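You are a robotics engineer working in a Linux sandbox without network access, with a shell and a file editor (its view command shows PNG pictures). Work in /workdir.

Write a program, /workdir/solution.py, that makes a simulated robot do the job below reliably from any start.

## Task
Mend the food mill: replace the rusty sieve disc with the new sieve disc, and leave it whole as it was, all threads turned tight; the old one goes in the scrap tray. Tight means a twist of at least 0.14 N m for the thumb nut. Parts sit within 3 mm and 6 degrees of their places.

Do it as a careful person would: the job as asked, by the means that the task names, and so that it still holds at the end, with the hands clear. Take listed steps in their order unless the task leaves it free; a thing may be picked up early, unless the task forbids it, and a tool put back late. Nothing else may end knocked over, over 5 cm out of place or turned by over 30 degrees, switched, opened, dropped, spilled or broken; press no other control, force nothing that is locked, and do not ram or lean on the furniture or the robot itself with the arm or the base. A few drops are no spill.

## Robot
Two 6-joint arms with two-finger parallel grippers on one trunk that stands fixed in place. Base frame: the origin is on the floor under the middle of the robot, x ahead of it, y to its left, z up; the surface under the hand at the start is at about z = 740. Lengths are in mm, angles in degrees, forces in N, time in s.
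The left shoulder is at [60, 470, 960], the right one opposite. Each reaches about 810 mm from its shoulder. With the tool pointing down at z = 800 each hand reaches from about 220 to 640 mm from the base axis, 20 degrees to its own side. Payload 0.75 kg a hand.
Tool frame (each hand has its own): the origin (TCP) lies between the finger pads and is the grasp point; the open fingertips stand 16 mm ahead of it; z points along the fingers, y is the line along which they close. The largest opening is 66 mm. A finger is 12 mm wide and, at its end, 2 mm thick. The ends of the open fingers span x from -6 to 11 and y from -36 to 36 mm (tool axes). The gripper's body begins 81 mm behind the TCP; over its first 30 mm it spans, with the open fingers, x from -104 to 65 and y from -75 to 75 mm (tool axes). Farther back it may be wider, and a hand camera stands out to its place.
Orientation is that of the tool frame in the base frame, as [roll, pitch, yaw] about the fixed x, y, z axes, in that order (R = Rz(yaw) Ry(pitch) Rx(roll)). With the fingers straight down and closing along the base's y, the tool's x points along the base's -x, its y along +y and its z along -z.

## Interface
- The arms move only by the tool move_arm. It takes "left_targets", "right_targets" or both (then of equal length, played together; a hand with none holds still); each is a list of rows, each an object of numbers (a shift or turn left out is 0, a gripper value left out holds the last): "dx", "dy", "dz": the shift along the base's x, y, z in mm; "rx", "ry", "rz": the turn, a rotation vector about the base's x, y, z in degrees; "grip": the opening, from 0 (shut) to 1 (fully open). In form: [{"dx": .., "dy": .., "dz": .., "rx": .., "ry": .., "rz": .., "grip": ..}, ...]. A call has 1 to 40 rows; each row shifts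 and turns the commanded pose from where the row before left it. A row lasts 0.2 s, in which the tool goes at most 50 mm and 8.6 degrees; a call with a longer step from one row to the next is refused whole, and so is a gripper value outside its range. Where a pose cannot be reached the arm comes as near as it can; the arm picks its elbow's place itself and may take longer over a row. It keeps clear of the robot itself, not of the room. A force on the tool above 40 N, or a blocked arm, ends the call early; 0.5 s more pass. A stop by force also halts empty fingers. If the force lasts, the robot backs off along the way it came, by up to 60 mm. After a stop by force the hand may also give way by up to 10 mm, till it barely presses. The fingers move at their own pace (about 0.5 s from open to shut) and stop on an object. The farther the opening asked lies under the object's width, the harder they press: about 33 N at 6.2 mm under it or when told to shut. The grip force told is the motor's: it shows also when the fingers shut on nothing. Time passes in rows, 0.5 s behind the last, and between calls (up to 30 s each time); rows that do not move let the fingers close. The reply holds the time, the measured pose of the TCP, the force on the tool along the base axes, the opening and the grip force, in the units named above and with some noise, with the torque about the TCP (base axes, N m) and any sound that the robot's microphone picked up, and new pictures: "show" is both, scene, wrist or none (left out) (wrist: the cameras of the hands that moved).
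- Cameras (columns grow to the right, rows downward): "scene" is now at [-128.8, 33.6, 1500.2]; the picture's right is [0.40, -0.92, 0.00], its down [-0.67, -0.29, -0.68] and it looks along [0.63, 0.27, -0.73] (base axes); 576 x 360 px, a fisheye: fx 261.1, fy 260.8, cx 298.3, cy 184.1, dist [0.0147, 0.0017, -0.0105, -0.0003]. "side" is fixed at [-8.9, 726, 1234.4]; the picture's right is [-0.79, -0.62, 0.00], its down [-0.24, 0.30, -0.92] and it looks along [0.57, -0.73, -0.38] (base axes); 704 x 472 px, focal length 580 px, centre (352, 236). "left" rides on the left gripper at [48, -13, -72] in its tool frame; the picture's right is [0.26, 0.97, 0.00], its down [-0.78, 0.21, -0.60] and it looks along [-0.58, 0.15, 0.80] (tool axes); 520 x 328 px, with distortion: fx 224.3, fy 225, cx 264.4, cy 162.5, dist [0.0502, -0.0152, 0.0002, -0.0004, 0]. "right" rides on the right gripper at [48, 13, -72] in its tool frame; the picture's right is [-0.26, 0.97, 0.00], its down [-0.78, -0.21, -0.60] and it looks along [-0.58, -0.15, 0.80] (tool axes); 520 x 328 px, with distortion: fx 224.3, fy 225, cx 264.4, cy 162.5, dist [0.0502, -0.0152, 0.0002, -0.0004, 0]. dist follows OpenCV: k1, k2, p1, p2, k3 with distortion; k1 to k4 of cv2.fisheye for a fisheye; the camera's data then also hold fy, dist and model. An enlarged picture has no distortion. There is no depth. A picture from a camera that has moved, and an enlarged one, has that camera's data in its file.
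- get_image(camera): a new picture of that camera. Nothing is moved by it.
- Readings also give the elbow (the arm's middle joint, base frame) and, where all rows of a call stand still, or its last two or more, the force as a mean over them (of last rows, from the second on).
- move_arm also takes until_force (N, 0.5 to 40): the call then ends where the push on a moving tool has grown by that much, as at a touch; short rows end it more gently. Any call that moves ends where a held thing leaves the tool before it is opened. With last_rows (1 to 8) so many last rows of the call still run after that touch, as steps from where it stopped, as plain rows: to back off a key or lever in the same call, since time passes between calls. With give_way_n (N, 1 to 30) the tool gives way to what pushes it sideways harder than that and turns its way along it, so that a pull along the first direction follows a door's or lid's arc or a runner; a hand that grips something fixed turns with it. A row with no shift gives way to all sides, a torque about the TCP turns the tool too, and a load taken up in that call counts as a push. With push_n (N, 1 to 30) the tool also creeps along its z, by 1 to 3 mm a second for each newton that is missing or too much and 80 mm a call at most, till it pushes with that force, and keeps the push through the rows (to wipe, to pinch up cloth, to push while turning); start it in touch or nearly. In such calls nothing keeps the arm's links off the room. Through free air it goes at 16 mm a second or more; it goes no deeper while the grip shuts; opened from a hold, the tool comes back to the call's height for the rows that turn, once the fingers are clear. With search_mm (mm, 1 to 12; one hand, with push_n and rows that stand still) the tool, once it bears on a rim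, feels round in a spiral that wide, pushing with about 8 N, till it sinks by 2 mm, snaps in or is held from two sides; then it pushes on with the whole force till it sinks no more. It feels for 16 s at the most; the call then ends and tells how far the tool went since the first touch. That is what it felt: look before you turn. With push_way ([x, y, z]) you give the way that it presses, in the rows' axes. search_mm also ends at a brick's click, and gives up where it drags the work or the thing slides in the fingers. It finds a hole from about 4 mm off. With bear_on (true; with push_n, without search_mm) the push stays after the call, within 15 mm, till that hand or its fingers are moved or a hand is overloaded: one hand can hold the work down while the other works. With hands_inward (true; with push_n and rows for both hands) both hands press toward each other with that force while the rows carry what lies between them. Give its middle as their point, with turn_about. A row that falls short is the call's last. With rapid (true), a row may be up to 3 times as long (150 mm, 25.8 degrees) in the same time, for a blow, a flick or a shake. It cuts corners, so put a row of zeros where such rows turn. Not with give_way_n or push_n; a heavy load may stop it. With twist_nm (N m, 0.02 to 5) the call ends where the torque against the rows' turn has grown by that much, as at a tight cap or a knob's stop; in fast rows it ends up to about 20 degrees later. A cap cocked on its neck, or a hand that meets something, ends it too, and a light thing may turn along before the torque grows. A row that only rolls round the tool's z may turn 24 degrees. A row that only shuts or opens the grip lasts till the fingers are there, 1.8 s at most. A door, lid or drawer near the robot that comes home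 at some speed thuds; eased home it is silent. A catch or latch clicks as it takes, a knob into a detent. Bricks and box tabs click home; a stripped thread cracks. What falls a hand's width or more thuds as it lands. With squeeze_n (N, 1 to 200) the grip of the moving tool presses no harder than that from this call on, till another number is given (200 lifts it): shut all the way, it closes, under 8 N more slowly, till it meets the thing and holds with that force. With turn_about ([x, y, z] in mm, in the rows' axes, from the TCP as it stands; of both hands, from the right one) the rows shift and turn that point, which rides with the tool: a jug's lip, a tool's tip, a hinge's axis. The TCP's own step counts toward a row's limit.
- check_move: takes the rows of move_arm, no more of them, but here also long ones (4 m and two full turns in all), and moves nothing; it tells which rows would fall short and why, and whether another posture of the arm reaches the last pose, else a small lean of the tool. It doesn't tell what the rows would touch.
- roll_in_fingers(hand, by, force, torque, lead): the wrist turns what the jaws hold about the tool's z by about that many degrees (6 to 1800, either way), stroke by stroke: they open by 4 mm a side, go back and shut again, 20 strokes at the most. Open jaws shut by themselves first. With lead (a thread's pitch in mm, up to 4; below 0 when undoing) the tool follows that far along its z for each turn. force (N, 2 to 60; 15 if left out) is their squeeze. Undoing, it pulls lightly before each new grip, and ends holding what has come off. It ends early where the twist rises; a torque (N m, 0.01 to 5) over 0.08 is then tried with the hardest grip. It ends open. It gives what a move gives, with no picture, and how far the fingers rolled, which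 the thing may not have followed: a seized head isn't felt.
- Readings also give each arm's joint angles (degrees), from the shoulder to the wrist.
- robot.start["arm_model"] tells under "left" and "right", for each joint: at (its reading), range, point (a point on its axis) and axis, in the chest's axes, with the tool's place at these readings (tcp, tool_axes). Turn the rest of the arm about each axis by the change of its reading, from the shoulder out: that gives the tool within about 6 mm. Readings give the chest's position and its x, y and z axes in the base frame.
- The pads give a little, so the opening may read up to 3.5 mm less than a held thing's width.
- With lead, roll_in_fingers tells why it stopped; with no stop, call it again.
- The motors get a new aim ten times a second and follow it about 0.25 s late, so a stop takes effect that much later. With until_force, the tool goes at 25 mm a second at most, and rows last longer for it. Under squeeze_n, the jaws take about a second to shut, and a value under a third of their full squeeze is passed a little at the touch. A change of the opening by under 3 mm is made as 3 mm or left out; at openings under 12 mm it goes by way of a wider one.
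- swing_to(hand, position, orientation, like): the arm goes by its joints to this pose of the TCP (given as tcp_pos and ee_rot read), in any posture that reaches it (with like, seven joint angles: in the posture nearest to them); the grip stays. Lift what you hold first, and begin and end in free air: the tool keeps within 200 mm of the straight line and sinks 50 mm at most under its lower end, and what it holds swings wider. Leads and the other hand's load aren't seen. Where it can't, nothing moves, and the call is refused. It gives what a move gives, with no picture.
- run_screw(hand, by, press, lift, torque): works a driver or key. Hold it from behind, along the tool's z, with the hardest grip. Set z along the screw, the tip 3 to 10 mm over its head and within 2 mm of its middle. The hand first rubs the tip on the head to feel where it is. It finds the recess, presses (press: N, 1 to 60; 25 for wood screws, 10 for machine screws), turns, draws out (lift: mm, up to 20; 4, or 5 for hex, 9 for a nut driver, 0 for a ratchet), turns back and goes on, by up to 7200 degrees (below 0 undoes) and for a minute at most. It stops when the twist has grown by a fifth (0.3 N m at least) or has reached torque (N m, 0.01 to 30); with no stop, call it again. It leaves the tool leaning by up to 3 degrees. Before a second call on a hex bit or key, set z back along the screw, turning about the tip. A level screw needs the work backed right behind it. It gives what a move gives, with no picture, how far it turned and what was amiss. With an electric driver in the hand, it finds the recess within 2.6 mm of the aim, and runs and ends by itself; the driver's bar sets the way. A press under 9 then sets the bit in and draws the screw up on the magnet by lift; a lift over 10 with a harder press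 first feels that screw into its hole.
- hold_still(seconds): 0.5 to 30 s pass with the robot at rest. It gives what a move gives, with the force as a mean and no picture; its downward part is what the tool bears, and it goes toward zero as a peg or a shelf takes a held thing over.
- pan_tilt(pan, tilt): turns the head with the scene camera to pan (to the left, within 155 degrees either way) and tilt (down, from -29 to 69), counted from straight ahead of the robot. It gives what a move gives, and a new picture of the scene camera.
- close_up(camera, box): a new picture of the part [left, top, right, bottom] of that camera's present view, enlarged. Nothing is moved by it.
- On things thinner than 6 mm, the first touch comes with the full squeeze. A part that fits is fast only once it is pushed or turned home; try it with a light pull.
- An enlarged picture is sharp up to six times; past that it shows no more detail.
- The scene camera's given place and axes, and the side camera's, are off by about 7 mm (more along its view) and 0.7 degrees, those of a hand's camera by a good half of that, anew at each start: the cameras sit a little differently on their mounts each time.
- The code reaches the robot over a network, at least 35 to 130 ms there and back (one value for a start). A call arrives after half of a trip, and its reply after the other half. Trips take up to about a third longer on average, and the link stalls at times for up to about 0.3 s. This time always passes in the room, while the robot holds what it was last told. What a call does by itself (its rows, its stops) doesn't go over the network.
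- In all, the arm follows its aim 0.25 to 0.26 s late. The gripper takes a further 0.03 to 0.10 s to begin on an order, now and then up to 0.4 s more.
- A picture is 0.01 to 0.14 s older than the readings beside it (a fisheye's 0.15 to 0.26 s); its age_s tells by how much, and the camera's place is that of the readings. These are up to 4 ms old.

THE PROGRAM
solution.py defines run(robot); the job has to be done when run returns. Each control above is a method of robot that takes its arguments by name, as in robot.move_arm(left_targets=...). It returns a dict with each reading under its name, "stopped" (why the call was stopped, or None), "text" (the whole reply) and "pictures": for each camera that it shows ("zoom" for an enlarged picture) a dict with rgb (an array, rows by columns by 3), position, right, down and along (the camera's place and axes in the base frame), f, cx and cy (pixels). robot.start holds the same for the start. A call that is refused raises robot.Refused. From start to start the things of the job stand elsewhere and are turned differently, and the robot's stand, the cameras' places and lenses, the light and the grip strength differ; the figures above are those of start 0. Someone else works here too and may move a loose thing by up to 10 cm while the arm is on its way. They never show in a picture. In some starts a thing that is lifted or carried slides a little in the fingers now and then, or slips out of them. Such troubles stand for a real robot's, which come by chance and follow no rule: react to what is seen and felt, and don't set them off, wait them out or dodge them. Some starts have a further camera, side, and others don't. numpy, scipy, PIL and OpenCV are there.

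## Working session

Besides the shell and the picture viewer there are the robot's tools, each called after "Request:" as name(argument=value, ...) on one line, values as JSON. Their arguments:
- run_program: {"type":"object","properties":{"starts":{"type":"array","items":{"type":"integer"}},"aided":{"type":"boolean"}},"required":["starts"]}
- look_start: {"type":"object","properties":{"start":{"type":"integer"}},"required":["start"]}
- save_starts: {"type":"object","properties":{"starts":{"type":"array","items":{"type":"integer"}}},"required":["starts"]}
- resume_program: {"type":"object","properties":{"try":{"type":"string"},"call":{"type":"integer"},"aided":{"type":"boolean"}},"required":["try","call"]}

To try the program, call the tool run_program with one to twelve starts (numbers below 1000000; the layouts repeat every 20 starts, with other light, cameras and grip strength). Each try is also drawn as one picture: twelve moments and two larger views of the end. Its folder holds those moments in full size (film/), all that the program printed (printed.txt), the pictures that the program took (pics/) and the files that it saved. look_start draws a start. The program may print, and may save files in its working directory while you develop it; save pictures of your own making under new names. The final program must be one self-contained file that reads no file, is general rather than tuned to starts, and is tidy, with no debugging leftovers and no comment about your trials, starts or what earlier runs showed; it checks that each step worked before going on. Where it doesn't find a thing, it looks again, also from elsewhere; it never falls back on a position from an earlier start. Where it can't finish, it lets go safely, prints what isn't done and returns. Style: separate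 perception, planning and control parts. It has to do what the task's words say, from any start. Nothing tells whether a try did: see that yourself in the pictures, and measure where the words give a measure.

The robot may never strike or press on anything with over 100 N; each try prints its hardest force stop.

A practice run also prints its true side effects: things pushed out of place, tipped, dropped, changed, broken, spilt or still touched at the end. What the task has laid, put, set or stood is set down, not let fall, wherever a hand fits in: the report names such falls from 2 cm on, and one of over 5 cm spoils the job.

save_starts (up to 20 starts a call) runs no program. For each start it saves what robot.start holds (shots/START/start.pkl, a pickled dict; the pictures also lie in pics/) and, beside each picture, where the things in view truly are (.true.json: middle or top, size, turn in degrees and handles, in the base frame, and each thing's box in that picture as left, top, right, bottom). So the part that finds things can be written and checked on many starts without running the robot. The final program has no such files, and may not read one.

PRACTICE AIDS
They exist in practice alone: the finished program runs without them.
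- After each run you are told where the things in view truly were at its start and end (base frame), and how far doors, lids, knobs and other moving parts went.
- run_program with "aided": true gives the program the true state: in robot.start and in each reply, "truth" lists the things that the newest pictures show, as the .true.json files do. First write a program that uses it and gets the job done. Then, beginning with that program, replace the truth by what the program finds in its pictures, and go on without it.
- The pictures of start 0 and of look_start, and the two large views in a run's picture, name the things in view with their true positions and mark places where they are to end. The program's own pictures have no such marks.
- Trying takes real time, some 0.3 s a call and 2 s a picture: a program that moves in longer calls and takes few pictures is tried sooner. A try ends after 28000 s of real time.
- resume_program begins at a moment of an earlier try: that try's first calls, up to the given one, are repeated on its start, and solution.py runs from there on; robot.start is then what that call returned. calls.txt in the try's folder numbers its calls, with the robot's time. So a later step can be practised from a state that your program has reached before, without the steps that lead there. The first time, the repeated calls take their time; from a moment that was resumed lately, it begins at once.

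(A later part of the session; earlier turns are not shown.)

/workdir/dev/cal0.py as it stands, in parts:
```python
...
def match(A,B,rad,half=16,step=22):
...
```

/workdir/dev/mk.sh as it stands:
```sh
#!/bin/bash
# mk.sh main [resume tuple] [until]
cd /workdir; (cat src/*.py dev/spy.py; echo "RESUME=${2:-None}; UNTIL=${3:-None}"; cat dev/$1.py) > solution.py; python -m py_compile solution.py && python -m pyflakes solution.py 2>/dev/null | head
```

```bash
cd /workdir; ls runs | sed 's/_start.*//' | uniq -c | tr '\n' ' '; echo; cat dev/spy.py | head -120; f=$(ls runs/048_*/log.txt | head -1); grep -n -i "paddle" $f | tail -20 | cut -c1-260
```

```text
      1 002       1 003       1 004       1 005       1 006       2 007       1 008       1 009       3 010       1 011       1 012       1 013       1 014       1 015       1 016       1 017       1 018       1 019       3 020       4 021       1 022       1 023       1 024       1 025       1 026       4 027       1 028       1 029       1 030       1 031       8 032       6 033       8 034       1 035       8 036       1 037       1 038      12 039       8 040       8 041       1 042       1 043       1 044       8 045      10 046       8 047       8 048       7 049       8 050       4 051       6 052       1 053       8 054       1 055       1 056       1 057       1 058       1 059       1 060       1 061       8 062       8 063       1 064 


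# ---------------------------------------------------------------- development only
import resource, pickle, time as _time, os, traceback
np.set_printoptions(precision=2,suppress=True,linewidth=220)
LOG=open('log.txt','w'); DEPTH=[0]; SAVED=[]; CALLS=[0]; TRUTH={}; T0=_time.time(); JOB=[None]
def P(*a): print('%4d %s'%(CALLS[0],'  '*DEPTH[0]),*a,file=LOG,flush=True)
def brief(x):
    if isinstance(x,Thing): return x.name
    if isinstance(x,Arm): return x.side
    if isinstance(x,Exception): return type(x).__name__+' '+str(x)
    if isinstance(x,View): return 'V%s'%getattr(x,'n','?')
    if isinstance(x,np.ndarray) and x.shape==(4,4): return '<%.1f %.1f %.1f y%.1f l%.1f>'%(*x[:3,3],yaw_of(x),lean_of(x))
    if isinstance(x,np.ndarray): return str(x) if x.size<8 else 'arr'
    if isinstance(x,(list,tuple)): return '['+','.join(brief(i) for i in x[:5])+']'
    if isinstance(x,(float,np.floating)): return '%.2f'%x
    if isinstance(x,(int,str,bool,np.bool_,np.integer)) or x is None: return str(x)
    return type(x).__name__
def spy(cls,*names,after=None,quiet=False):
    for name in names:
        def make(f,name):
            def g(self,*a,**k):
                head='%s(%s)'%(name,', '.join(brief(x) for x in ([self] if isinstance(self,Arm) else [])+list(a)))
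                if not quiet: P(head)
                DEPTH[0]+=1
                try: r=f(self,*a,**k)
                except Exception as e:
                    DEPTH[0]-=1; P('!!',name,type(e).__name__,brief(list(e.args))); raise
                DEPTH[0]-=1
                extra=after(self,*a) if after else ''
                if quiet: P(head,'->',brief(r),extra)
                elif r is not None or extra: P('=',name,brief(r),extra)
                return r
            return g
        if hasattr(cls,name): setattr(cls,name,make(getattr(cls,name),name))
def stow(v):
    if v.rgb is not None:
        v.png=cv2.imencode('.jpg',np.ascontiguousarray(v.rgb),[cv2.IMWRITE_JPEG_QUALITY,97,cv2.IMWRITE_JPEG_SAMPLING_FACTOR,cv2.IMWRITE_JPEG_SAMPLING_FACTOR_444])[1]; v.rgb=v.tensor=v.masks=None
_init=View.__init__
def _vinit(self,picture):
    _init(self,picture)
    if picture.get('_new'):
        picture['_new']=False; self.n=len(SAVED); self.call=CALLS[0]; SAVED.append(self)
        if len(SAVED)>8: SAVED[-9].tensor=SAVED[-9].masks=None
        if len(SAVED)>32: stow(SAVED[-33])
View.__init__=_vinit
_fit=fit; LAST=[None]
def fit(shape,guess,views,steps,others=(),tries=2):
    r=_fit(shape,guess,views,steps,others,tries); LAST[0]=(difference(guess,r[0]),r[1])
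    name=[t.name for t in JOB[0].scene.things if t.shape is shape] if JOB[0] else []
    if name and QUIET[0]==0:
        for v in views: v.__dict__.setdefault('fits',{})[name[0]]=(guess,r[0],r[1],steps,[([t.name for t in JOB[0].scene.things if t.shape is o[0]][0],o[1]) for o in others])
    return r
QUIET=[0]; YAWS=[None]
class Robot:
    def __init__(self,robot): self.robot=robot; self.start=robot.start; self.Refused=robot.Refused
    def __getattr__(self,name):
        f=getattr(self.robot,name)
        def g(**k):
            CALLS[0]+=1; r=f(**k)
            for p in (r.get('pictures') or {}).values(): p['_new']=True
            for t in r.get('truth') or []: TRUTH.setdefault(t['name'],{}).update(t,call=CALLS[0])
            now={t['name'].split()[-1]:t.get('yaw') for t in r.get('truth') or []}
            if 'bowl' in now and JOB[0] and JOB[0].scrapped:
                y=[int(wrap(now[k]-now['bowl']+o,p)) if k in now and getattr(JOB[0].scene,k).in_mill else None for k,o,p in(('paddle',0,120),('crank',40,360))]
                if y!=YAWS[0] and y!=[None,None]: YAWS[0]=y; P('YAWS',y)
            if r.get('stopped'): P('STOP',name,r['stopped'])
            if 'out of reach' in r.get('text',''): P('SHORT',[l for l in r['text'].split('\n') if 'out of reach' in l])
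            if r.get('sound'): P('SOUND',r['sound'])
            return r
        return g
def tell(*names):
    out=[]
    for n,t in TRUTH.items():
        if any(k in n for k in names) and t['call']>CALLS[0]-12: out.append('%s %s y%s t%s'%(n.split()[-1] if 'rusty' not in n else 'rusty',[int(v) for v in t.get('centre') or t.get('top')],t.get('yaw'),t.get('tilt')))
    return ' T: '+'; '.join(out) if out else ''
def save_views():
    out=[]
    for v in SAVED:
        stow(v); d={k:x for k,x in v.__dict__.items() if k not in('hands','tensor','rgb','masks')}; d['hand_poses']=[t for _,t in v.hands]; out.append(d)
    pickle.dump(out,open('views.pkl','wb'))
STATES={}
def checkpoint(job,name):
    STATES[CALLS[0]]=dict(name=name,things={t.name:{k:v for k,v in t.__dict__.items() if k in('pose','in_mill','yaw_in_mill','missing','astray')} for t in job.scene.things},job=(job.surveyed,job.scrapped,job.checked,job.driver.tight),
        arms=[dict(chain=dict(a.chain.__dict__),aim=a.aim.copy(),q=a.q.copy(),opening=a.opening,trim=a.trim.copy(),bias=a.bias.copy(),grasp=a.grasp,load=a.load and a.load.name) for a in job.team.arms])
    pickle.dump(STATES,open('states.pkl','wb')); P('CHECKPOINT',name,'%.0fs'%(_time.time()-T0),'%dMB'%(resource.getrusage(0).ru_maxrss/1024))
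def restore(robot,run,call):
    s=int(run.split('start')[1]); st=pickle.load(open('/workdir/shots/%d/start.pkl'%(s%20),'rb')); state=pickle.load(open('/workdir/runs/%s/states.pkl'%run,'rb'))[call]
    CALLS[0]=call; r=robot.hold_still(seconds=.5); st.update({k:v for k,v in r.items() if k not in('pictures','chest position','chest axes')})
    st['pictures']={c:robot.get_image(camera=c)['pictures'][c] for c in('left','right')}
    robot.start=st; job=Job(robot); by={t.name:t for t in job.scene.things}
    for n,d in state['things'].items(): by[n].__dict__.update(d)
    job.surveyed,job.scrapped,job.checked,job.driver.tight=state.get('job',(True,False,False,False))
    for a,d in zip(job.team.arms,state['arms']):
        a.chain.__dict__.update(d['chain']); a.aim,a.trim,a.bias,a.grasp=d['aim'],d['trim'],d['bias'],d['grasp']; a.load=by.get(d['load']); a.take(r)
    return job
def guarded(f):
    try: f()
    except Exception: P(traceback.format_exc()); print(traceback.format_exc()[-600:])
    finally: save_views(); P('END %.0fs'%(_time.time()-T0))
TURN=NutDriver.turn_to
spy(Scene,'refit',quiet=True,after=lambda s,t,*a:'s%.2f d%s %s'%(LAST[0][1],LAST[0][0],brief(t.pose)))
spy(Scene,'anchor',quiet=True,after=lambda s,*a:'s%.2f d%s'%(LAST[0][1],LAST[0][0][:3]))
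spy(Eyes,'survey','calibrate','inspect','find','post','peer','on_spindle')
spy(Scene,"sightings","fit_on_spindle","search_bowl","identify",quiet=True)
spy(Arm,'grip','press','lower',quiet=True,after=lambda s,*a:'F%s'%s.force)
spy(Arm,'settle',quiet=True,after=lambda s,t,*a:str(s.error(t)))
_cal=calibrate
def calibrate(chains,views):
    r=_cal(chains,views); P('calibrated',len(views),r,*[c.errors for c in chains.values()]); return r
spy(Handler,'swing_crank','pick','put_down','align','thread_on','locate','feel_grip',after=lambda s,*a:'')
spy(Handler,'withdraw','lift',quiet=True,after=lambda s,arm,*a:'F%s'%arm.force)
spy(NutDriver,'unscrew','approach','screw_on','creep')
spy(NutDriver,'turn_to',quiet=True,after=lambda s,*a:'az%.1f F%s Tz%.2f'%(s.azimuth,s.arm.force,s.arm.torque[2]))
spy(NutDriver,'measure',quiet=True,after=lambda s,*a:tell('bowl','nut','crank'))
spy(Job,'recover','set_up','rescue','check','tighten','uncover','empty_hands','clear_hands')
spy(Job,'take','lay_aside','scrap','remove','install',after=lambda s,*a:tell(*([a[0].name.split()[-1]] if a and isinstance(a[0],Thing) else []),'bowl'))
_recover=Job.recover
def recover(self,thing):
    _recover(self,thing); P('FOUND',thing.name,brief(thing.pose),'mid',None if thing.pose is None else carry(thing.pose,(thing.shape.corners.min(0)+thing.shape.corners.max(0))/2),'astray',thing.astray,'in_mill',thing.in_mill,tell(thing.name.split()[0] if 'new' not in thing.name else 'sieve','bowl'))
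376: 409        locate(right, paddle, 8)
377: 410          refit(paddle, [V86], arr) -> True s0.68 d[-1.37 -0.52 -0.59  0.    0.    0.77] <460.6 -237.1 739.4 y-139.0 l0.0>
380: 412        locate(right, paddle, 3)
381: 413          refit(paddle, [V87], arr) -> True s0.66 d[ 0.14  0.04  0.28  0.    0.   -0.08] <460.8 -237.0 739.7 y-139.1 l0.0>
386: 423            refit(paddle, [V88], arr) -> True s0.56 d[ 0.02 -1.27  0.78 -0.17 -0.13 -0.1 ] <461.0 -237.8 785.3 y-138.8 l0.1>
389: 423    = take right  T: bowl [343, -88, 821] y-76.0 t0; paddle [455, -255, 829] y-140.0 t0
392: 425        refit(paddle, [V89], arr) -> True s0.57 d[ 0.34  0.16 -0.11 -0.34 -0.5   0.24] <346.7 -125.4 927.0 y-74.6 l0.8>
402: 428        refit(paddle, [V90,V91], arr) -> True s0.51 d[-0.02  0.04 -0.15 -0.08 -0.15 -0.08] <345.6 -125.8 928.1 y-74.7 l0.3>
409: 438        refit(paddle, [V92,V93], arr) -> True s0.51 d[ 0.01  0.23 -0.09  0.26  0.18 -0.09] <344.9 -126.3 885.3 y-75.0 l0.3>
417: 450        refit(paddle, [V94,V95], arr) -> True s0.48 d[-0.28  0.14  0.45  0.16  0.34 -0.04] <344.8 -125.2 868.8 y-75.0 l0.5>
421: 472    withdraw(right, paddle) -> None F[ 1.   1.  -0.2]
422: 472    locate(right, paddle, 3)
424: 473      refit(paddle, [V96], arr) -> True s0.67 d[ 0.1  -0.46 -0.91 -0.05 -0.03  0.31] <345.9 -125.5 776.9 y-74.7 l0.1>
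425: 473  = install None  T: bowl [343, -88, 821] y-76.0 t0; paddle [354, -145, 821] y-76.0 t0
427: 473  SEATS {'new disc': [0.5, -0.8, 0.6, 0.0], 'paddle': [0.7, -0.1, 0.1, 0.3]}
484: 531  SEATS {'new disc': [0.5, -0.8, 0.6, 0.0], 'paddle': [0.7, -0.1, 0.1, 0.3], 'bridge': [0.2, -1.1, 0.5, -0.2]}
546: 591  SEATS {'new disc': [0.5, -0.8, 0.6, 0.0], 'paddle': [0.7, -0.1, 0.1, 0.3], 'bridge': [0.2, -1.1, 0.5, -0.2], 'crank': [1.2, -1.6, 3.1, 0.5]}
608: 639  SEATS {'new disc': [0.5, -0.8, 0.6, 0.0], 'paddle': [0.7, -0.1, 0.1, 0.3], 'bridge': [0.2, -1.1, 0.5, -0.2], 'crank': [1.2, -1.6, 3.1, 0.5], 'thumb nut': [1.2, 4.2, 1.8, 0.0]}
766: 791  SEATS {'new disc': [0.5, -0.8, 0.6, 0.0], 'paddle': [0.7, -0.1, 0.1, 0.3], 'bridge': [0.2, -1.1, 0.5, -0.2], 'crank': [1.2, -1.6, 3.1, 0.5], 'thumb nut': [0.0, -0.2, 0.0, 0.0]}
777: 795  SEATS {'new disc': [0.5, -0.8, 0.6, 0.0], 'paddle': [0.7, -0.1, 0.1, 0.3], 'bridge': [0.5, -1.1, 1.1, -0.0], 'crank': [0.7, -0.2, 2.8, 2.1], 'thumb nut': [0.2, -0.2, 1.3, 0.0]}
```

```bash
cd /workdir; grep -l YAWS runs/*/log.txt | wc -l; python - <<'E'
import re,glob
for f in sorted(glob.glob('runs/0[3-6]*/log.txt')):
    L=open(f).read().split('\n'); out=[]; phase=''; last=None
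    for l in L:
        m=re.match(r' *(\d+) +(install|tighten|check|swing_crank|creep|remove)\((.*?)[,)]',l)
        if m: phase=m[2][:4]+':'+m[3][:3]
        m=re.search(r'YAWS \[(\S+), (\S+)\]',l)
        if m and m[1]!='None' and m[1]!=last: out.append('%s=%s'%(phase,m[1])); last=m[1]
    if out: print(f.split('/')[1],' '.join(out)[:300])
E
```

```text
4
051_start104 inst:pad=0 tigh:=1 cree:-10=0
051_start65 inst:pad=0 inst:bri=2 inst:bri=1 inst:bri=-1 inst:bri=0 tigh:=-1 cree:-11=0 cree:-11=-1
051_start74 inst:pad=0 inst:pad=-1 inst:pad=0 inst:bri=1 inst:bri=0 cree:-11=1 cree:-11=0
051_start77 inst:pad=-1 inst:pad=-2 inst:pad=-1 inst:pad=-2 inst:bri=0 inst:bri=1 inst:cra=2 inst:cra=1 cree:-10=2 cree:-10=1
```

```bash
cd /workdir; python - <<'E'
import re,glob,numpy as np
for f in sorted(glob.glob('runs/04[5-9]*/log.txt')):
    L=open(f).read().split('\n'); out=[]; phase=''; last=None; tot={}
    for l in L:
        m=re.match(r' *(\d+) +(install|tighten|check|swing_crank|remove|scrap|unscrew|take)\((.*?)[,)]',l)
        if m: phase=m[2][:5]
        m=re.search(r'T:.*bowl \[(-?\d+), (-?\d+), \d+\] y(\S+)',l)
        if m:
            p=np.array([float(m[1]),float(m[2])])
            if last is not None:
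                d=np.linalg.norm(p-last)
                if d>2.5: out.append('%s:%s:%.0f'%(l.split()[0],phase,d))
            else: first=p
            last=p
    if last is not None: print(f.split('/')[1],'tot %.0f'%np.linalg.norm(last-first),' '.join(out)[:200])
E
```

```text
045_start42 tot 0 
045_start56 tot 2 
045_start57 tot 3 
045_start58 tot 3 
045_start59 tot 1 
045_start63 tot 1 
045_start69 tot 14 165:unscr:3
047_start60 tot 4 
047_start61 tot 1 
047_start64 tot 3 
047_start65 tot 1 
047_start67 tot 0 
047_start70 tot 4 
047_start71 tot 4 
047_start89 tot 23 194:unscr:6 220:unscr:3 235:unscr:4 821:tight:3 891:tight:3
048_start72 tot 2 
048_start73 tot 3 
048_start74 tot 1 
048_start75 tot 1 
048_start76 tot 1 
048_start77 tot 7 618:take:5
048_start78 tot 0 
048_start79 tot 4 
049_start80 tot 1 
049_start81 tot 1 
049_start82 tot 2 
049_start83 tot 1 
049_start84 tot 3 142:unscr:3
049_start86 tot 1 
049_start88 tot 1 
```

```bash
cd /workdir; grep -n CHECKPOINT runs/062_start36/log.txt runs/062_start38/log.txt runs/062_start35/log.txt | cut -c1-150; cat dev/m_inj2.py; bash dev/mk.sh m_multi "[('062_start36',347,'put on the paddle'),('062_start38',366,'put on the paddle')]"; tail -8 solution.py; grep -n "def stepwise" -A25 solution.py
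```

```text
runs/062_start36/log.txt:1:   0  CHECKPOINT next: find the things 0s 152MB
runs/062_start36/log.txt:23:  69  CHECKPOINT next: take off the thumb nut 179s 289MB
runs/062_start36/log.txt:157: 193  CHECKPOINT next: take off the crank 290s 289MB
runs/062_start36/log.txt:189: 217  CHECKPOINT next: take off the bridge 306s 289MB
runs/062_start36/log.txt:221: 242  CHECKPOINT next: take off the paddle 323s 289MB
runs/062_start36/log.txt:253: 269  CHECKPOINT next: put the rusty disc in the scrap tray 342s 289MB
runs/062_start36/log.txt:282: 291  CHECKPOINT next: find the rusty disc 359s 289MB
runs/062_start36/log.txt:316: 335  CHECKPOINT next: find the food mill 447s 289MB
runs/062_start36/log.txt:325: 339  CHECKPOINT next: find the rusty disc 458s 289MB
runs/062_start36/log.txt:342: 347  CHECKPOINT next: take the rusty disc out of the bowl 484s 289MB
runs/062_start36/log.txt:352: 349  CHECKPOINT next: find the food mill 498s 289MB
runs/062_start36/log.txt:361: 353  CHECKPOINT next: find the rusty disc 507s 289MB
runs/062_start36/log.txt:378: 361  CHECKPOINT next: take the rusty disc out of the bowl 529s 289MB
runs/062_start36/log.txt:388: 363  CHECKPOINT next: find the food mill 540s 289MB
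runs/062_start36/log.txt:397: 367  CHECKPOINT next: find the rusty disc 553s 289MB
runs/062_start36/log.txt:414: 375  CHECKPOINT next: take the rusty disc out of the bowl 577s 289MB
runs/062_start36/log.txt:423: 375  CHECKPOINT failed 586s 289MB
runs/062_start38/log.txt:1:   0  CHECKPOINT next: find the things 0s 152MB
runs/062_start38/log.txt:23:  69  CHECKPOINT next: take off the thumb nut 184s 291MB
runs/062_start38/log.txt:147: 182  CHECKPOINT next: take off the crank 278s 293MB
runs/062_start38/log.txt:179: 207  CHECKPOINT next: take off the bridge 293s 293MB
runs/062_start38/log.txt:211: 235  CHECKPOINT next: take off the paddle 311s 293MB
runs/062_start38/log.txt:243: 263  CHECKPOINT next: put the rusty disc in the scrap tray 330s 293MB
runs/062_start38/log.txt:272: 284  CHECKPOINT next: find the rusty disc 345s 293MB
runs/062_start38/log.txt:285: 297  CHECKPOINT next: put the rusty disc in the scrap tray 359s 293MB
runs/062_start38/log.txt:316: 326  CHECKPOINT next: put on the new disc 377s 293MB
runs/062_start38/log.txt:343: 345  CHECKPOINT next: find the new disc 390s 293MB
runs/062_start38/log.txt:365: 366  CHECKPOINT next: put on the new disc 425s 293MB
runs/062_start38/log.txt:402: 393  CHECKPOINT next: find the new disc 446s 293MB
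runs/062_start38/log.txt:414: 402  CHECKPOINT next: put on the new disc 466s 293MB
runs/062_start38/log.txt:451: 431  CHECKPOINT next: find the new disc 496s 293MB
runs/062_start38/log.txt:463: 440  CHECKPOINT next: put on the new disc 512s 293MB
runs/062_start38/log.txt:500: 469  CHECKPOINT next: find the new disc 539s 293MB
runs/062_start38/log.txt:512: 478  CHECKPOINT next: put on the new disc 560s 293MB
runs/062_start38/log.txt:549: 504  CHECKPOINT next: find the new disc 585s 293MB
runs/062_start38/log.txt:561: 513  CHECKPOINT next: put on the new disc 603s 293MB
runs/062_start38/log.txt:598: 541  CHECKPOINT next: find the new disc 631s 293MB
runs/062_start38/log.txt:610: 550  CHECKPOINT next: put on the new disc 647s 293MB
runs/062_start38/log.txt:647: 575  CHECKPOINT next: find the new disc 671s 293MB
runs/062_start38/log.txt:659: 584  CHECKPOINT next: put on the new disc 687s 293MB
runs/062_start38/log.txt:696: 609  CHECKPOINT next: find the new disc 710s 293MB
runs/062_start38/log.txt:708: 618  CHECKPOINT next: put on the new disc 724s 293MB
runs/062_start38/log.txt:745: 647  CHECKPOINT next: find the new disc 746s 293MB
runs/062_start38/log.txt:757: 656  CHECKPOINT next: put on the new disc 760s 293MB
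runs/062_start38/log.txt:794: 684  CHECKPOINT next: find the new disc 780s 293MB
runs/062_start38/log.txt:806: 693  CHECKPOINT next: put on the new disc 793s 293MB
runs/062_start38/log.txt:844: 724  CHECKPOINT failed 816s 293MB
runs/062_start35/log.txt:1:   0  CHECKPOINT next: find the things 1s 152MB
runs/062_start35/log.txt:23:  69  CHECKPOINT next: take off the thumb nut 174s 290MB
runs/062_start35/log.txt:147: 180  CHECKPOINT next: take off the crank 267s 290MB
runs/062_start35/log.txt:179: 203  CHECKPOINT next: take off the bridge 283s 290MB
runs/062_start35/log.txt:211: 230  CHECKPOINT next: take off the paddle 301s 290MB
runs/062_start35/log.txt:243: 264  CHECKPOINT next: put the rusty disc in the scrap tray 322s 290MB
runs/062_start35/log.txt:272: 291  CHECKPOINT next: find the rusty disc 341s 290MB
runs/062_start35/log.txt:290: 303  CHECKPOINT next: take the rusty disc out of the bowl 361s 290MB
runs/062_start35/log.txt:323: 320  CHECKPOINT failed 390s 290MB
def run(robot):
    robot=Robot(robot); job=JOB[0]=restore(robot,*RESUME[:2]) if RESUME else Job(robot)
    rng=np.random.default_rng(int(abs(robot.start['left_tcp_pos'][0])*10)+SEED); left={p.name:COUNT for p in job.scene.parts if any(k in p.name for k in WHICH)}
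    job.MOST_STEPS=150
    _go=Team.go
    def go(self,arm,path):
        part=arm.load
        if part and path and left.get(part.name) and not pinched(arm.grasp) and lean_of(part.pose)<10:
            r=[np.linalg.norm((arm.chain.true_pose(q)@inverse(arm.grasp)-job.scene.bowl.pose)[:2,3]) for q in path]
            near=[i for i,x in enumerate(r) if 12<x<140]
            if near:
                left[part.name]-=1; k=rng.choice(near)+1
                arm.follow(path[:k])
                P('INJECT',part.name,brief(part.pose),'r%d'%r[k-1])
                arm.load=None; arm.grip(part.width+8); robot.hold_still(seconds=1.5); arm.grip(0)
                raise Dropped(part)
        _go(self,arm,path)
    Team.go=go
    guarded(lambda: stepwise(job,UNTIL))
SEED=1; COUNT=2; WHICH=('disc',)
        job.due=due; print('FAILED',e,[w for w,*_ in job.due()]); P('FAILED',e); checkpoint(job,'failed'); P(traceback.format_exc()); job.empty_hands()
RESUME=[('062_start36',347,'put on the paddle'),('062_start38',366,'put on the paddle')]; UNTIL=None
def run(robot):
    now=robot.start['clock']
    def when(c): return float(open('/workdir/runs/%s/calls.txt'%c[0]).read().split('\n')[c[1]-1].split()[1])
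    c=min(RESUME,key=lambda c:abs(when(c)-now)); print('resumed',c,now,when(c))
    robot=Robot(robot); job=JOB[0]=restore(robot,*c[:2])
    guarded(lambda: stepwise(job,c[2]))
2729:def stepwise(job,until=None):
2730-    due=job.due; last=[None]
2731-    def d():
2732-        r=due(); name=r[0][0] if r else 'end'
2733-        if last[0]!=CALLS[0]:
2734-            last[0]=CALLS[0]; checkpoint(job,'next: '+name)
2735-            if job.surveyed: P('SEATS',{p.name:np.round(job.scene.off_seat(p),1).tolist() for p in job.scene.parts if p.in_mill and p.pose is not None})
2736-        return [] if until and until in name else r
2737-    job.due=d
2738-    try: job.mend(); print('DONE',{t.name:t.mishaps for t in job.scene.things if t.mishaps})
2739-    except (Trouble,job.robot.Refused) as e:
2740-        job.due=due; print('FAILED',e,[w for w,*_ in job.due()]); P('FAILED',e); checkpoint(job,'failed'); P(traceback.format_exc()); job.empty_hands()
2741-RESUME=[('062_start36',347,'put on the paddle'),('062_start38',366,'put on the paddle')]; UNTIL=None
2742-def run(robot):
2743-    now=robot.start['clock']
2744-    def when(c): return float(open('/workdir/runs/%s/calls.txt'%c[0]).read().split('\n')[c[1]-1].split()[1])
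2745-    c=min(RESUME,key=lambda c:abs(when(c)-now)); print('resumed',c,now,when(c))
2746-    robot=Robot(robot); job=JOB[0]=restore(robot,*c[:2])
2747-    guarded(lambda: stepwise(job,c[2]))
```

Request:
resume_program(try="062_start36", call=347, aided=true)

```text
start 36: the program ran to its end; ended at 1045 s after 151 calls; force stops 0; side effects: none; picture: runs/065_start36/film.png
truly, at the start (base frame, mm): food mill bowl middle [399.0, -139.0, 821.0], turned -80.0 degrees; sieve disc middle [348.0, -442.0, 753.0], turned 75.0 degrees; mill paddle middle [405.0, -197.0, 821.0], turned -80.0 degrees; mill bridge middle [403.0, -185.0, 843.0], turned -80.0 degrees; mill crank middle [389.0, -210.0, 883.0], turned -120.0 degrees; thumb nut middle [403.0, -185.0, 894.0], turned -80.0 degrees; rusty sieve disc middle [403.0, -185.0, 786.0], turned -80.0 degrees; scrap tray top [475.0, 195.0, 744.0], turned -90.0 degrees; scrap tray middle [475.0, 195.0, 752.0], turned -90.0 degrees
truly, at the end (base frame, mm): food mill bowl middle [400.0, -139.0, 821.0], turned -80.0 degrees; sieve disc middle [405.0, -185.0, 786.0], turned 117.0 degrees; mill paddle middle [613.0, -477.0, 784.0], turned -169.0 degrees; mill bridge middle [561.0, -594.0, 751.0], turned 179.0 degrees; mill crank middle [488.0, -451.0, 759.0], turned 128.0 degrees; thumb nut middle [469.0, -349.0, 748.0], turned 64.0 degrees; rusty sieve disc middle [477.0, 192.0, 757.0], turned -120.0 degrees; scrap tray top [475.0, 195.0, 744.0], turned -90.0 degrees; scrap tray middle [475.0, 195.0, 752.0], turned -90.0 degrees
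resumed ('062_start36', 347, 'put on the paddle') 760.1 760.1
DONE {}
```

Request:
resume_program(try="062_start38", call=366, aided=true)

```text
start 38: the program ran to its end; ended at 882 s after 93 calls; force stops 0; side effects: none; picture: runs/066_start38/film.png
truly, at the start (base frame, mm): food mill bowl middle [385.0, -88.0, 821.0], turned -116.0 degrees; sieve disc middle [409.0, -456.0, 753.0], turned 137.0 degrees; mill paddle middle [356.0, -138.0, 821.0], turned -116.0 degrees; mill bridge middle [361.0, -128.0, 843.0], turned -116.0 degrees; mill crank middle [335.0, -140.0, 883.0], turned -156.0 degrees; thumb nut middle [361.0, -128.0, 894.0], turned -116.0 degrees; rusty sieve disc middle [361.0, -128.0, 786.0], turned -116.0 degrees; scrap tray top [475.0, 195.0, 744.0], turned -90.0 degrees; scrap tray middle [475.0, 195.0, 752.0], turned -90.0 degrees; leaflet middle [718.0, -68.0, 873.0], turned -86.0 degrees
truly, at the end (base frame, mm): food mill bowl middle [385.0, -88.0, 821.0], turned -116.0 degrees; sieve disc middle [361.0, -128.0, 786.0], turned 126.0 degrees; mill paddle middle [292.0, -344.0, 784.0], turned -118.0 degrees; mill bridge middle [558.0, -375.0, 751.0], turned 173.0 degrees; mill crank middle [474.0, -291.0, 759.0], turned -145.0 degrees; thumb nut middle [380.0, -321.0, 748.0], turned 148.0 degrees; rusty sieve disc middle [479.0, 194.0, 757.0], turned -27.0 degrees; scrap tray top [475.0, 195.0, 744.0], turned -90.0 degrees; scrap tray middle [475.0, 195.0, 752.0], turned -90.0 degrees
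resumed ('062_start38', 366, 'put on the paddle') 727.9 727.9
DONE {}
```

```bash
cd /workdir; cat src/*.py > solution.py; for r in runs/065_* runs/066_*; do echo $r; cat $r/printed.txt; grep -E "CHECKPOINT|!!|FOUND|STOP|SOUND|FAILED| pick\(|put_down\(|grip\(.*, 0\)" $r/log.txt | cut -c1-220; done
```

```text
runs/065_start36
resumed ('062_start36', 347, 'put on the paddle') 760.1 760.1
DONE {}
 350  CHECKPOINT next: take the rusty disc out of the bowl 289s 151MB
 350      pick(right, rusty disc, <55.1 -1.0 1.6 y90.0 l90.0>, <0.0 0.0 0.0 y-70.0 l0.0>)
 362        grip(right, 0) -> 1.30 F[ 2.3  3.5 -0.4]
 368      put_down(right, <298.0 -300.0 768.1 y-84.5 l32.0>)
 382  CHECKPOINT next: put the rusty disc in the scrap tray 324s 161MB
 382      pick(right, rusty disc, <3.0 1.7 24.4 y30.0 l154.0>)
 393        grip(right, 0) -> 19.80 F[-0.6  0.9  0.2]
 397      put_down(right, <298.0 -40.0 740.0 y-178.4 l0.0>)
 409  CHECKPOINT next: put the rusty disc in the scrap tray 349s 186MB
 409      pick(left, rusty disc, <0.6 -3.4 24.4 y-80.0 l154.0>)
 420        grip(left, 0) -> 19.50 F[ 2.9 -3.7  0.9]
 424    put_down(left, <457.8 206.6 744.0 y171.1 l0.0>, scrap tray)
 435  CHECKPOINT next: put on the new disc 369s 186MB
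 435      pick(right, new disc, <0.6 -3.4 24.4 y-80.0 l154.0>)
 443        grip(right, 0) -> 18.90 F[-1.1 -0.8  0.6]
 496  CHECKPOINT next: put on the paddle 419s 186MB
runs/066_start38
resumed ('062_start38', 366, 'put on the paddle') 727.9 727.9
DONE {}
 369  CHECKPOINT next: put on the new disc 248s 151MB
 369        pick(right, new disc, <55.1 -1.0 1.6 y90.0 l90.0>, <1.4 1.0 20.9 y159.8 l20.5>)
 379          grip(right, 0) -> 6.10 F[0.3 0.1 8.4]
 383        put_down(right, <478.0 -500.0 768.1 y115.9 l32.0>)
 397      pick(right, new disc, <2.7 -2.2 24.4 y-40.0 l154.0>)
 406        grip(right, 0) -> 20.20 F[ 1.4 -0.5 -0.4]
 457  CHECKPOINT next: put on the paddle 313s 161MB
```

```bash
cd /workdir; python - <<'E'
import json,glob,numpy as np,os
for s in (114,113):
    fs=sorted(glob.glob('runs/063_start%d/pics/*_zoom.json'%s),key=lambda f:int(os.path.basename(f).split('_')[0]))
    out=[]
    for f in fs:
        d=json.load(open(f)); p=np.array(d['position'])
        if 950<p[2]<985: out.append('%s:(%.0f,%.0f,%.0f)'%(os.path.basename(f).split('_')[0],*p))
    print(s,' '.join(out))
E
```

```text
114 081:(293,-359,959) 096:(450,-40,980) 108:(448,-42,980) 124:(448,-41,981) 139:(448,-40,982) 153:(447,-43,984) 165:(447,-43,985) 210:(357,-133,983) 233:(358,-133,983) 236:(357,-133,957) 263:(390,-156,982) 293:(341,-94,983) 322:(366,-22,977) 384:(339,-80,978) 391:(338,-81,960) 421:(341,-80,978) 487:(361,-30,980) 551:(355,-125,980) 587:(341,-94,975) 593:(341,-96,959) 607:(341,-95,978) 633:(356,-132,976) 665:(469,-79,983) 674:(470,-79,983) 685:(469,-79,982) 698:(469,-79,982) 708:(470,-77,983) 720:(470,-78,980) 765:(443,-48,983) 791:(447,-41,981) 800:(448,-42,981) 814:(447,-42,983) 824:(447,-42,985) 885:(445,-43,985) 891:(354,-132,985) 910:(355,-131,979) 913:(357,-137,958) 935:(385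,-156,979) 1041:(339,-84,979) 1106:(412,-165,980) 1141:(338,-94,975) 1148:(339,-93,957) 1159:(340,-94,979) 1188:(339,-108,975) 1207:(468,-79,984) 1231:(467,-80,985) 1243:(466,-82,982) 1251:(466,-82,981) 1263:(465,-82,980) 1274:(466,-82,980) 1309:(466,-87,979) 1337:(478,-91,976) 1365:(453,-92,977) 1393:(450,-93,979) 1421:(450,-93,978) 1450:(450,-93,978) 1462:(449,-119,976) 1485:(449,-93,978) 1496:(449,-116,975)
113 095:(443,-65,979) 106:(443,-65,980) 120:(444,-64,983) 130:(444,-65,982) 143:(444,-65,982) 172:(443,-66,984) 210:(349,-154,982) 230:(337,-131,978) 233:(338,-132,954) 255:(382,-180,979) 285:(383,-179,980) 313:(337,-88,977) 399:(337,-87,976) 403:(335,-88,976) 413:(334,-88,958) 419:(335,-87,959) 442:(334,-87,978) 512:(364,-42,981) 566:(435,-182,977) 601:(347,-57,974) 606:(347,-58,957) 618:(348,-57,980) 636:(363,-350,950) 679:(369,-175,969) 689:(369,-175,970) 702:(369,-175,972) 714:(369,-175,971) 733:(463,-103,984) 754:(463,-104,984) 766:(460,-106,982) 775:(459,-107,982) 787:(458,-108,981) 797:(456,-109,980) 829:(448,-111,981) 848:(448,-142,980)
```

```bash
cd /workdir; python - <<'E'
L=[l.split() for l in open('runs/063_start114/calls.txt')]
print(' '.join('%s:%s:%s'%(l[0],l[1],l[3][:5]) for l in L[1100:] if l[3]!='move_arm'))
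import cv2,numpy as np,glob,os
ns=sorted(int(os.path.basename(f).split('_')[0]) for f in glob.glob('runs/063_start114/pics/*_zoom.png'))
ns=[n for n in ns if n>=1231]; print(ns)
ims=[]
for n in ns[:16]:
    im=cv2.resize(cv2.imread('runs/063_start114/pics/%s_zoom.png'%n),(400,252)); cv2.putText(im,str(n),(5,20),0,0.7,(0,255,0),2); ims.append(im)
while len(ims)%4: ims.append(ims[0]*0)
cv2.imwrite('/tmp/m.png',np.vstack([np.hstack(ims[i:i+4]) for i in range(0,len(ims),4)]))
E
```

```text
1101:1933.9:close 1108:1946.2:close 1110:1955.0:close 1113:1958.3:close 1114:1958.4:close 1125:1973.9:close 1126:1974.0:close 1136:1988.0:close 1138:1995.1:close 1144:2003.2:close 1153:2020.9:close 1167:2044.9:close 1179:2065.7:close 1187:2080.2:close 1199:2101.3:close 1209:2120.7:close 1244:2191.6:close 1271:2234.3:close 1281:2251.8:close 1283:2256.2:close 1286:2267.6:close 1288:2273.5:close 1290:2284.7:close 1299:2297.9:close 1311:2316.5:swing 1314:2323.2:close 1316:2327.5:close 1318:2332.5:close 1326:2344.2:close 1341:2366.2:swing 1344:2373.2:close 1346:2377.6:close 1348:2382.7:close 1354:2391.2:close 1370:2416.2:swing 1373:2422.6:close 1375:2426.9:close 1377:2432.0:close 1383:2440.7:close 1395:2457.6:close 1398:2465.2:close 1400:2469.5:close 1409:2494.0:close 1411:2498.3:close 1413:2504.9:close 1417:2510.3:close 1428:2525.1:close 1431:2532.8:close 1433:2537.1:close
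[1231, 1243, 1251, 1263, 1274, 1309, 1337, 1347, 1349, 1352, 1354, 1356, 1365, 1380, 1382, 1384, 1393, 1411, 1413, 1415, 1421, 1440, 1442, 1444, 1450, 1462, 1465, 1468, 1477, 1479, 1481, 1485, 1496, 1499, 1501]
```

View /tmp/m.png

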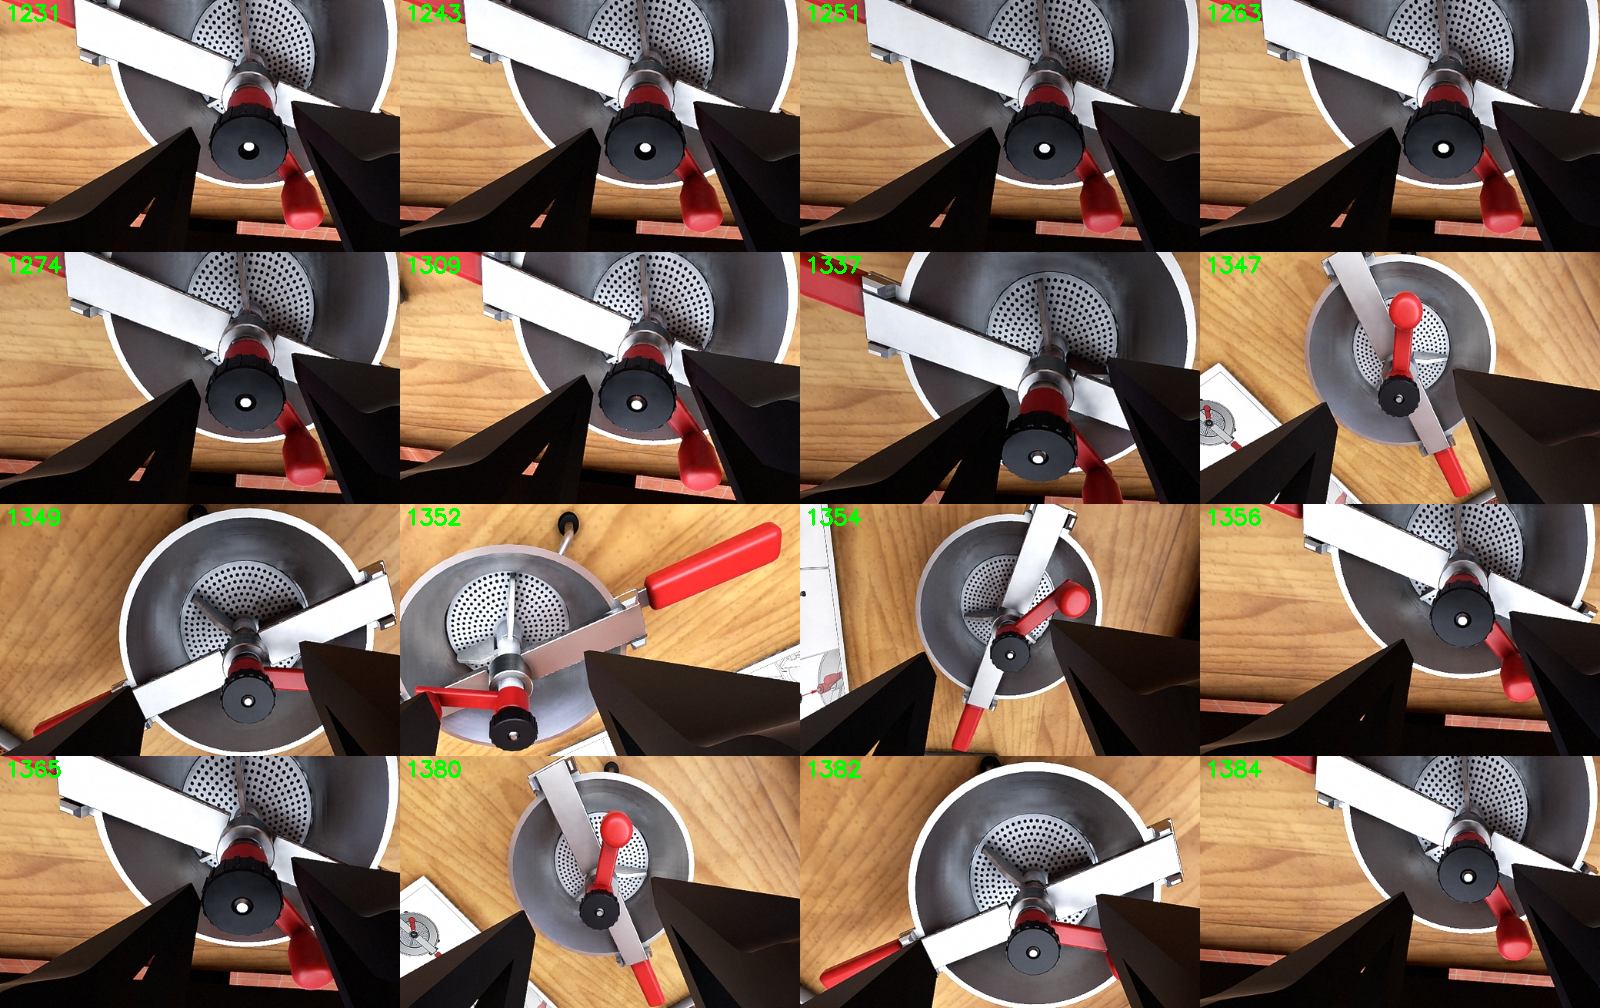

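```bash
cd /workdir; python - <<'E'
L=[l.split() for l in open('runs/063_start114/calls.txt')]
for a,b in ((1244,1283),(1299,1313),(1326,1343),(1354,1372),(1383,1396)):
    print(' '.join('%s:%.1f%s'%(L[i][0],float(L[i][1])-float(L[i-1][1]),'' if L[i][3]=='move_arm' else L[i][3][:2]) for i in range(a-1,b)))
import glob
for s in range(108,116):
    print(s,[l.split()[0] for l in open('runs/063_start%d/calls.txt'%s) if 'swing' in l])
E
grep -h "STOP" runs/0[3-6]*/log.txt | sed 's/^ *[0-9]* *//' | sed 's/[0-9.]\+/N/g' | sort | uniq -c | sort -rn | head -20
```

```text
1244:0.1cl 1245:1.7 1246:1.8 1247:1.7 1248:1.6 1249:1.5 1250:1.2 1251:2.2 1252:1.6 1253:1.6 1254:1.5 1255:1.6 1256:1.6 1257:1.6 1258:1.6 1259:1.6 1260:1.6 1261:2.1 1262:1.6 1263:1.6 1264:1.6 1265:1.6 1266:2.2 1267:1.5 1268:1.0 1269:1.0 1270:2.4 1271:0.1cl 1272:1.7 1273:1.6 1274:1.5 1275:1.6 1276:1.2 1277:0.8 1278:1.0 1279:2.4 1280:5.7 1281:0.0cl 1282:4.3 1283:0.1cl
1299:0.0cl 1300:1.7 1301:1.5 1302:1.2 1303:2.2 1304:1.5 1305:2.2 1306:1.6 1307:2.2 1308:1.9 1309:0.8 1310:1.0 1311:0.8sw 1312:2.2 1313:4.4
1326:0.1cl 1327:1.0 1328:1.2 1329:2.2 1330:1.6 1331:1.6 1332:1.5 1333:1.6 1334:1.6 1335:1.6 1336:2.3 1337:1.6 1338:1.7 1339:0.8 1340:0.9 1341:0.8sw 1342:2.2 1343:4.8
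1354:0.1cl 1355:1.5 1356:1.2 1357:2.2 1358:1.6 1359:1.6 1360:1.5 1361:1.6 1362:1.6 1363:1.6 1364:2.2 1365:1.6 1366:2.2 1367:2.0 1368:0.8 1369:1.0 1370:0.8sw 1371:2.2 1372:4.1
1383:0.1cl 1384:1.5 1385:1.2 1386:2.2 1387:1.6 1388:1.6 1389:2.2 1390:1.6 1391:1.5 1392:1.6 1393:0.8 1394:1.0 1395:0.1cl 1396:2.3
108 ['1', '2']
109 ['1', '2']
110 ['1', '2', '350', '379', '530']
111 ['1', '2', '762']
112 ['1', '2']
113 ['1', '2']
114 ['1', '2', '1311', '1341', '1370']
115 ['1', '2', '883']
    101 STOP move_arm stopped in row N (right hand): the force on the tool passed its limit at N N (the readings are from after the stop); the commanded pose is now the measured one
     13 STOP move_arm stopped in row N (right hand): the held thing left the tool; the commanded pose is now the measured one
      8 STOP move_arm stopped in row N (right hand): the torque grew by the amount asked; the commanded pose is now the measured one
      4 STOP move_arm stopped in row N (left hand): the held thing left the tool; the commanded pose is now the measured one
```

```bash
cd /workdir; python - <<'E'
for s,a,b in ((111,725,797),(115,850,927)):
    L=[l.split() for l in open('runs/063_start%d/calls.txt'%s)]
    print(s,' '.join('%s:%.1f%s'%(L[i][0],float(L[i][1])-float(L[i-1][1]),'' if L[i][3]=='move_arm' else L[i][3][:2]) for i in range(a-1,b)))
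E
grep -B8 -A3 "held thing left" runs/0[4-6]*/log.txt | grep -B8 -A3 -E "turn_to" | cut -c1-200 | head -80; grep -l "held thing left" runs/0[3-6]*/log.txt | tr '\n' ' '; grep -c "force on the tool passed" runs/0[3-6]*/log.txt | grep -v ":0"
```

```text
111 725:2.1 726:2.2 727:2.2 728:1.6 729:1.5 730:1.6 731:1.6 732:1.5 733:1.6 734:1.6 735:1.6 736:1.5 737:1.6 738:0.7 739:1.0 740:2.6 741:0.0cl 742:1.7 743:1.5 744:1.6 745:1.6 746:1.5 747:1.6 748:1.0 749:1.1 750:2.2 751:1.6 752:1.5 753:1.6 754:1.6 755:1.5 756:1.6 757:2.2 758:2.1 759:1.4 760:0.8 761:0.9 762:0.8sw 763:2.2 764:4.8 765:0.1cl 766:4.2 767:4.4 768:0.1cl 769:10.1 770:0.0cl 771:0.9 772:1.9 773:1.6 774:2.0 775:1.5 776:0.1cl 777:1.6 778:1.0 779:1.2 780:2.1 781:1.6 782:1.5 783:1.6 784:1.6 785:1.5 786:1.6 787:1.6 788:1.5 789:0.8 790:1.0 791:0.0cl 792:2.3 793:5.4 794:0.1cl 795:4.2 796:0.0cl 797:8.3
115 850:1.0 851:2.5 852:1.6 853:1.6 854:1.6 855:3.5 856:1.0 857:2.2 858:2.9 859:0.0cl 860:4.3 861:0.0cl 862:11.5 863:0.1cl 864:1.1 865:2.0 866:2.0 867:0.0cl 868:1.7 869:0.9 870:1.2 871:2.2 872:1.6 873:2.2 874:1.5 875:1.6 876:1.6 877:1.6 878:2.2 879:1.5 880:1.7 881:0.7 882:1.0 883:0.8sw 884:2.2 885:4.1 886:0.0cl 887:4.3 888:0.0cl 889:10.1 890:0.1cl 891:0.8 892:2.0 893:1.6 894:2.2 895:1.6 896:1.6 897:0.1cl 898:1.5 899:1.2 900:2.2 901:1.6 902:1.5 903:1.6 904:1.6 905:1.6 906:1.6 907:1.5 908:1.6 909:1.6 910:0.7 911:1.0 912:2.0 913:0.1cl 914:1.6 915:1.0 916:1.2 917:2.2 918:1.6 919:0.7 920:1.0 921:0.1cl 922:2.2 923:5.1 924:0.0cl 925:4.3 926:0.0cl 927:8.0
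runs/031_start1/log.txt runs/032_start2/log.txt runs/032_start4/log.txt runs/034_start12/log.txt runs/036_start16/log.txt runs/039_start29/log.txt runs/040_start46/log.txt runs/041_start49/log.txt runs/047_start67/log.txt runs/047_start70/log.txt runs/047_start89/log.txt runs/052_start0/log.txt runs/052_start5/log.txt runs/054_start22/log.txt runs/036_start0/log.txt:1
runs/036_start16/log.txt:100
```

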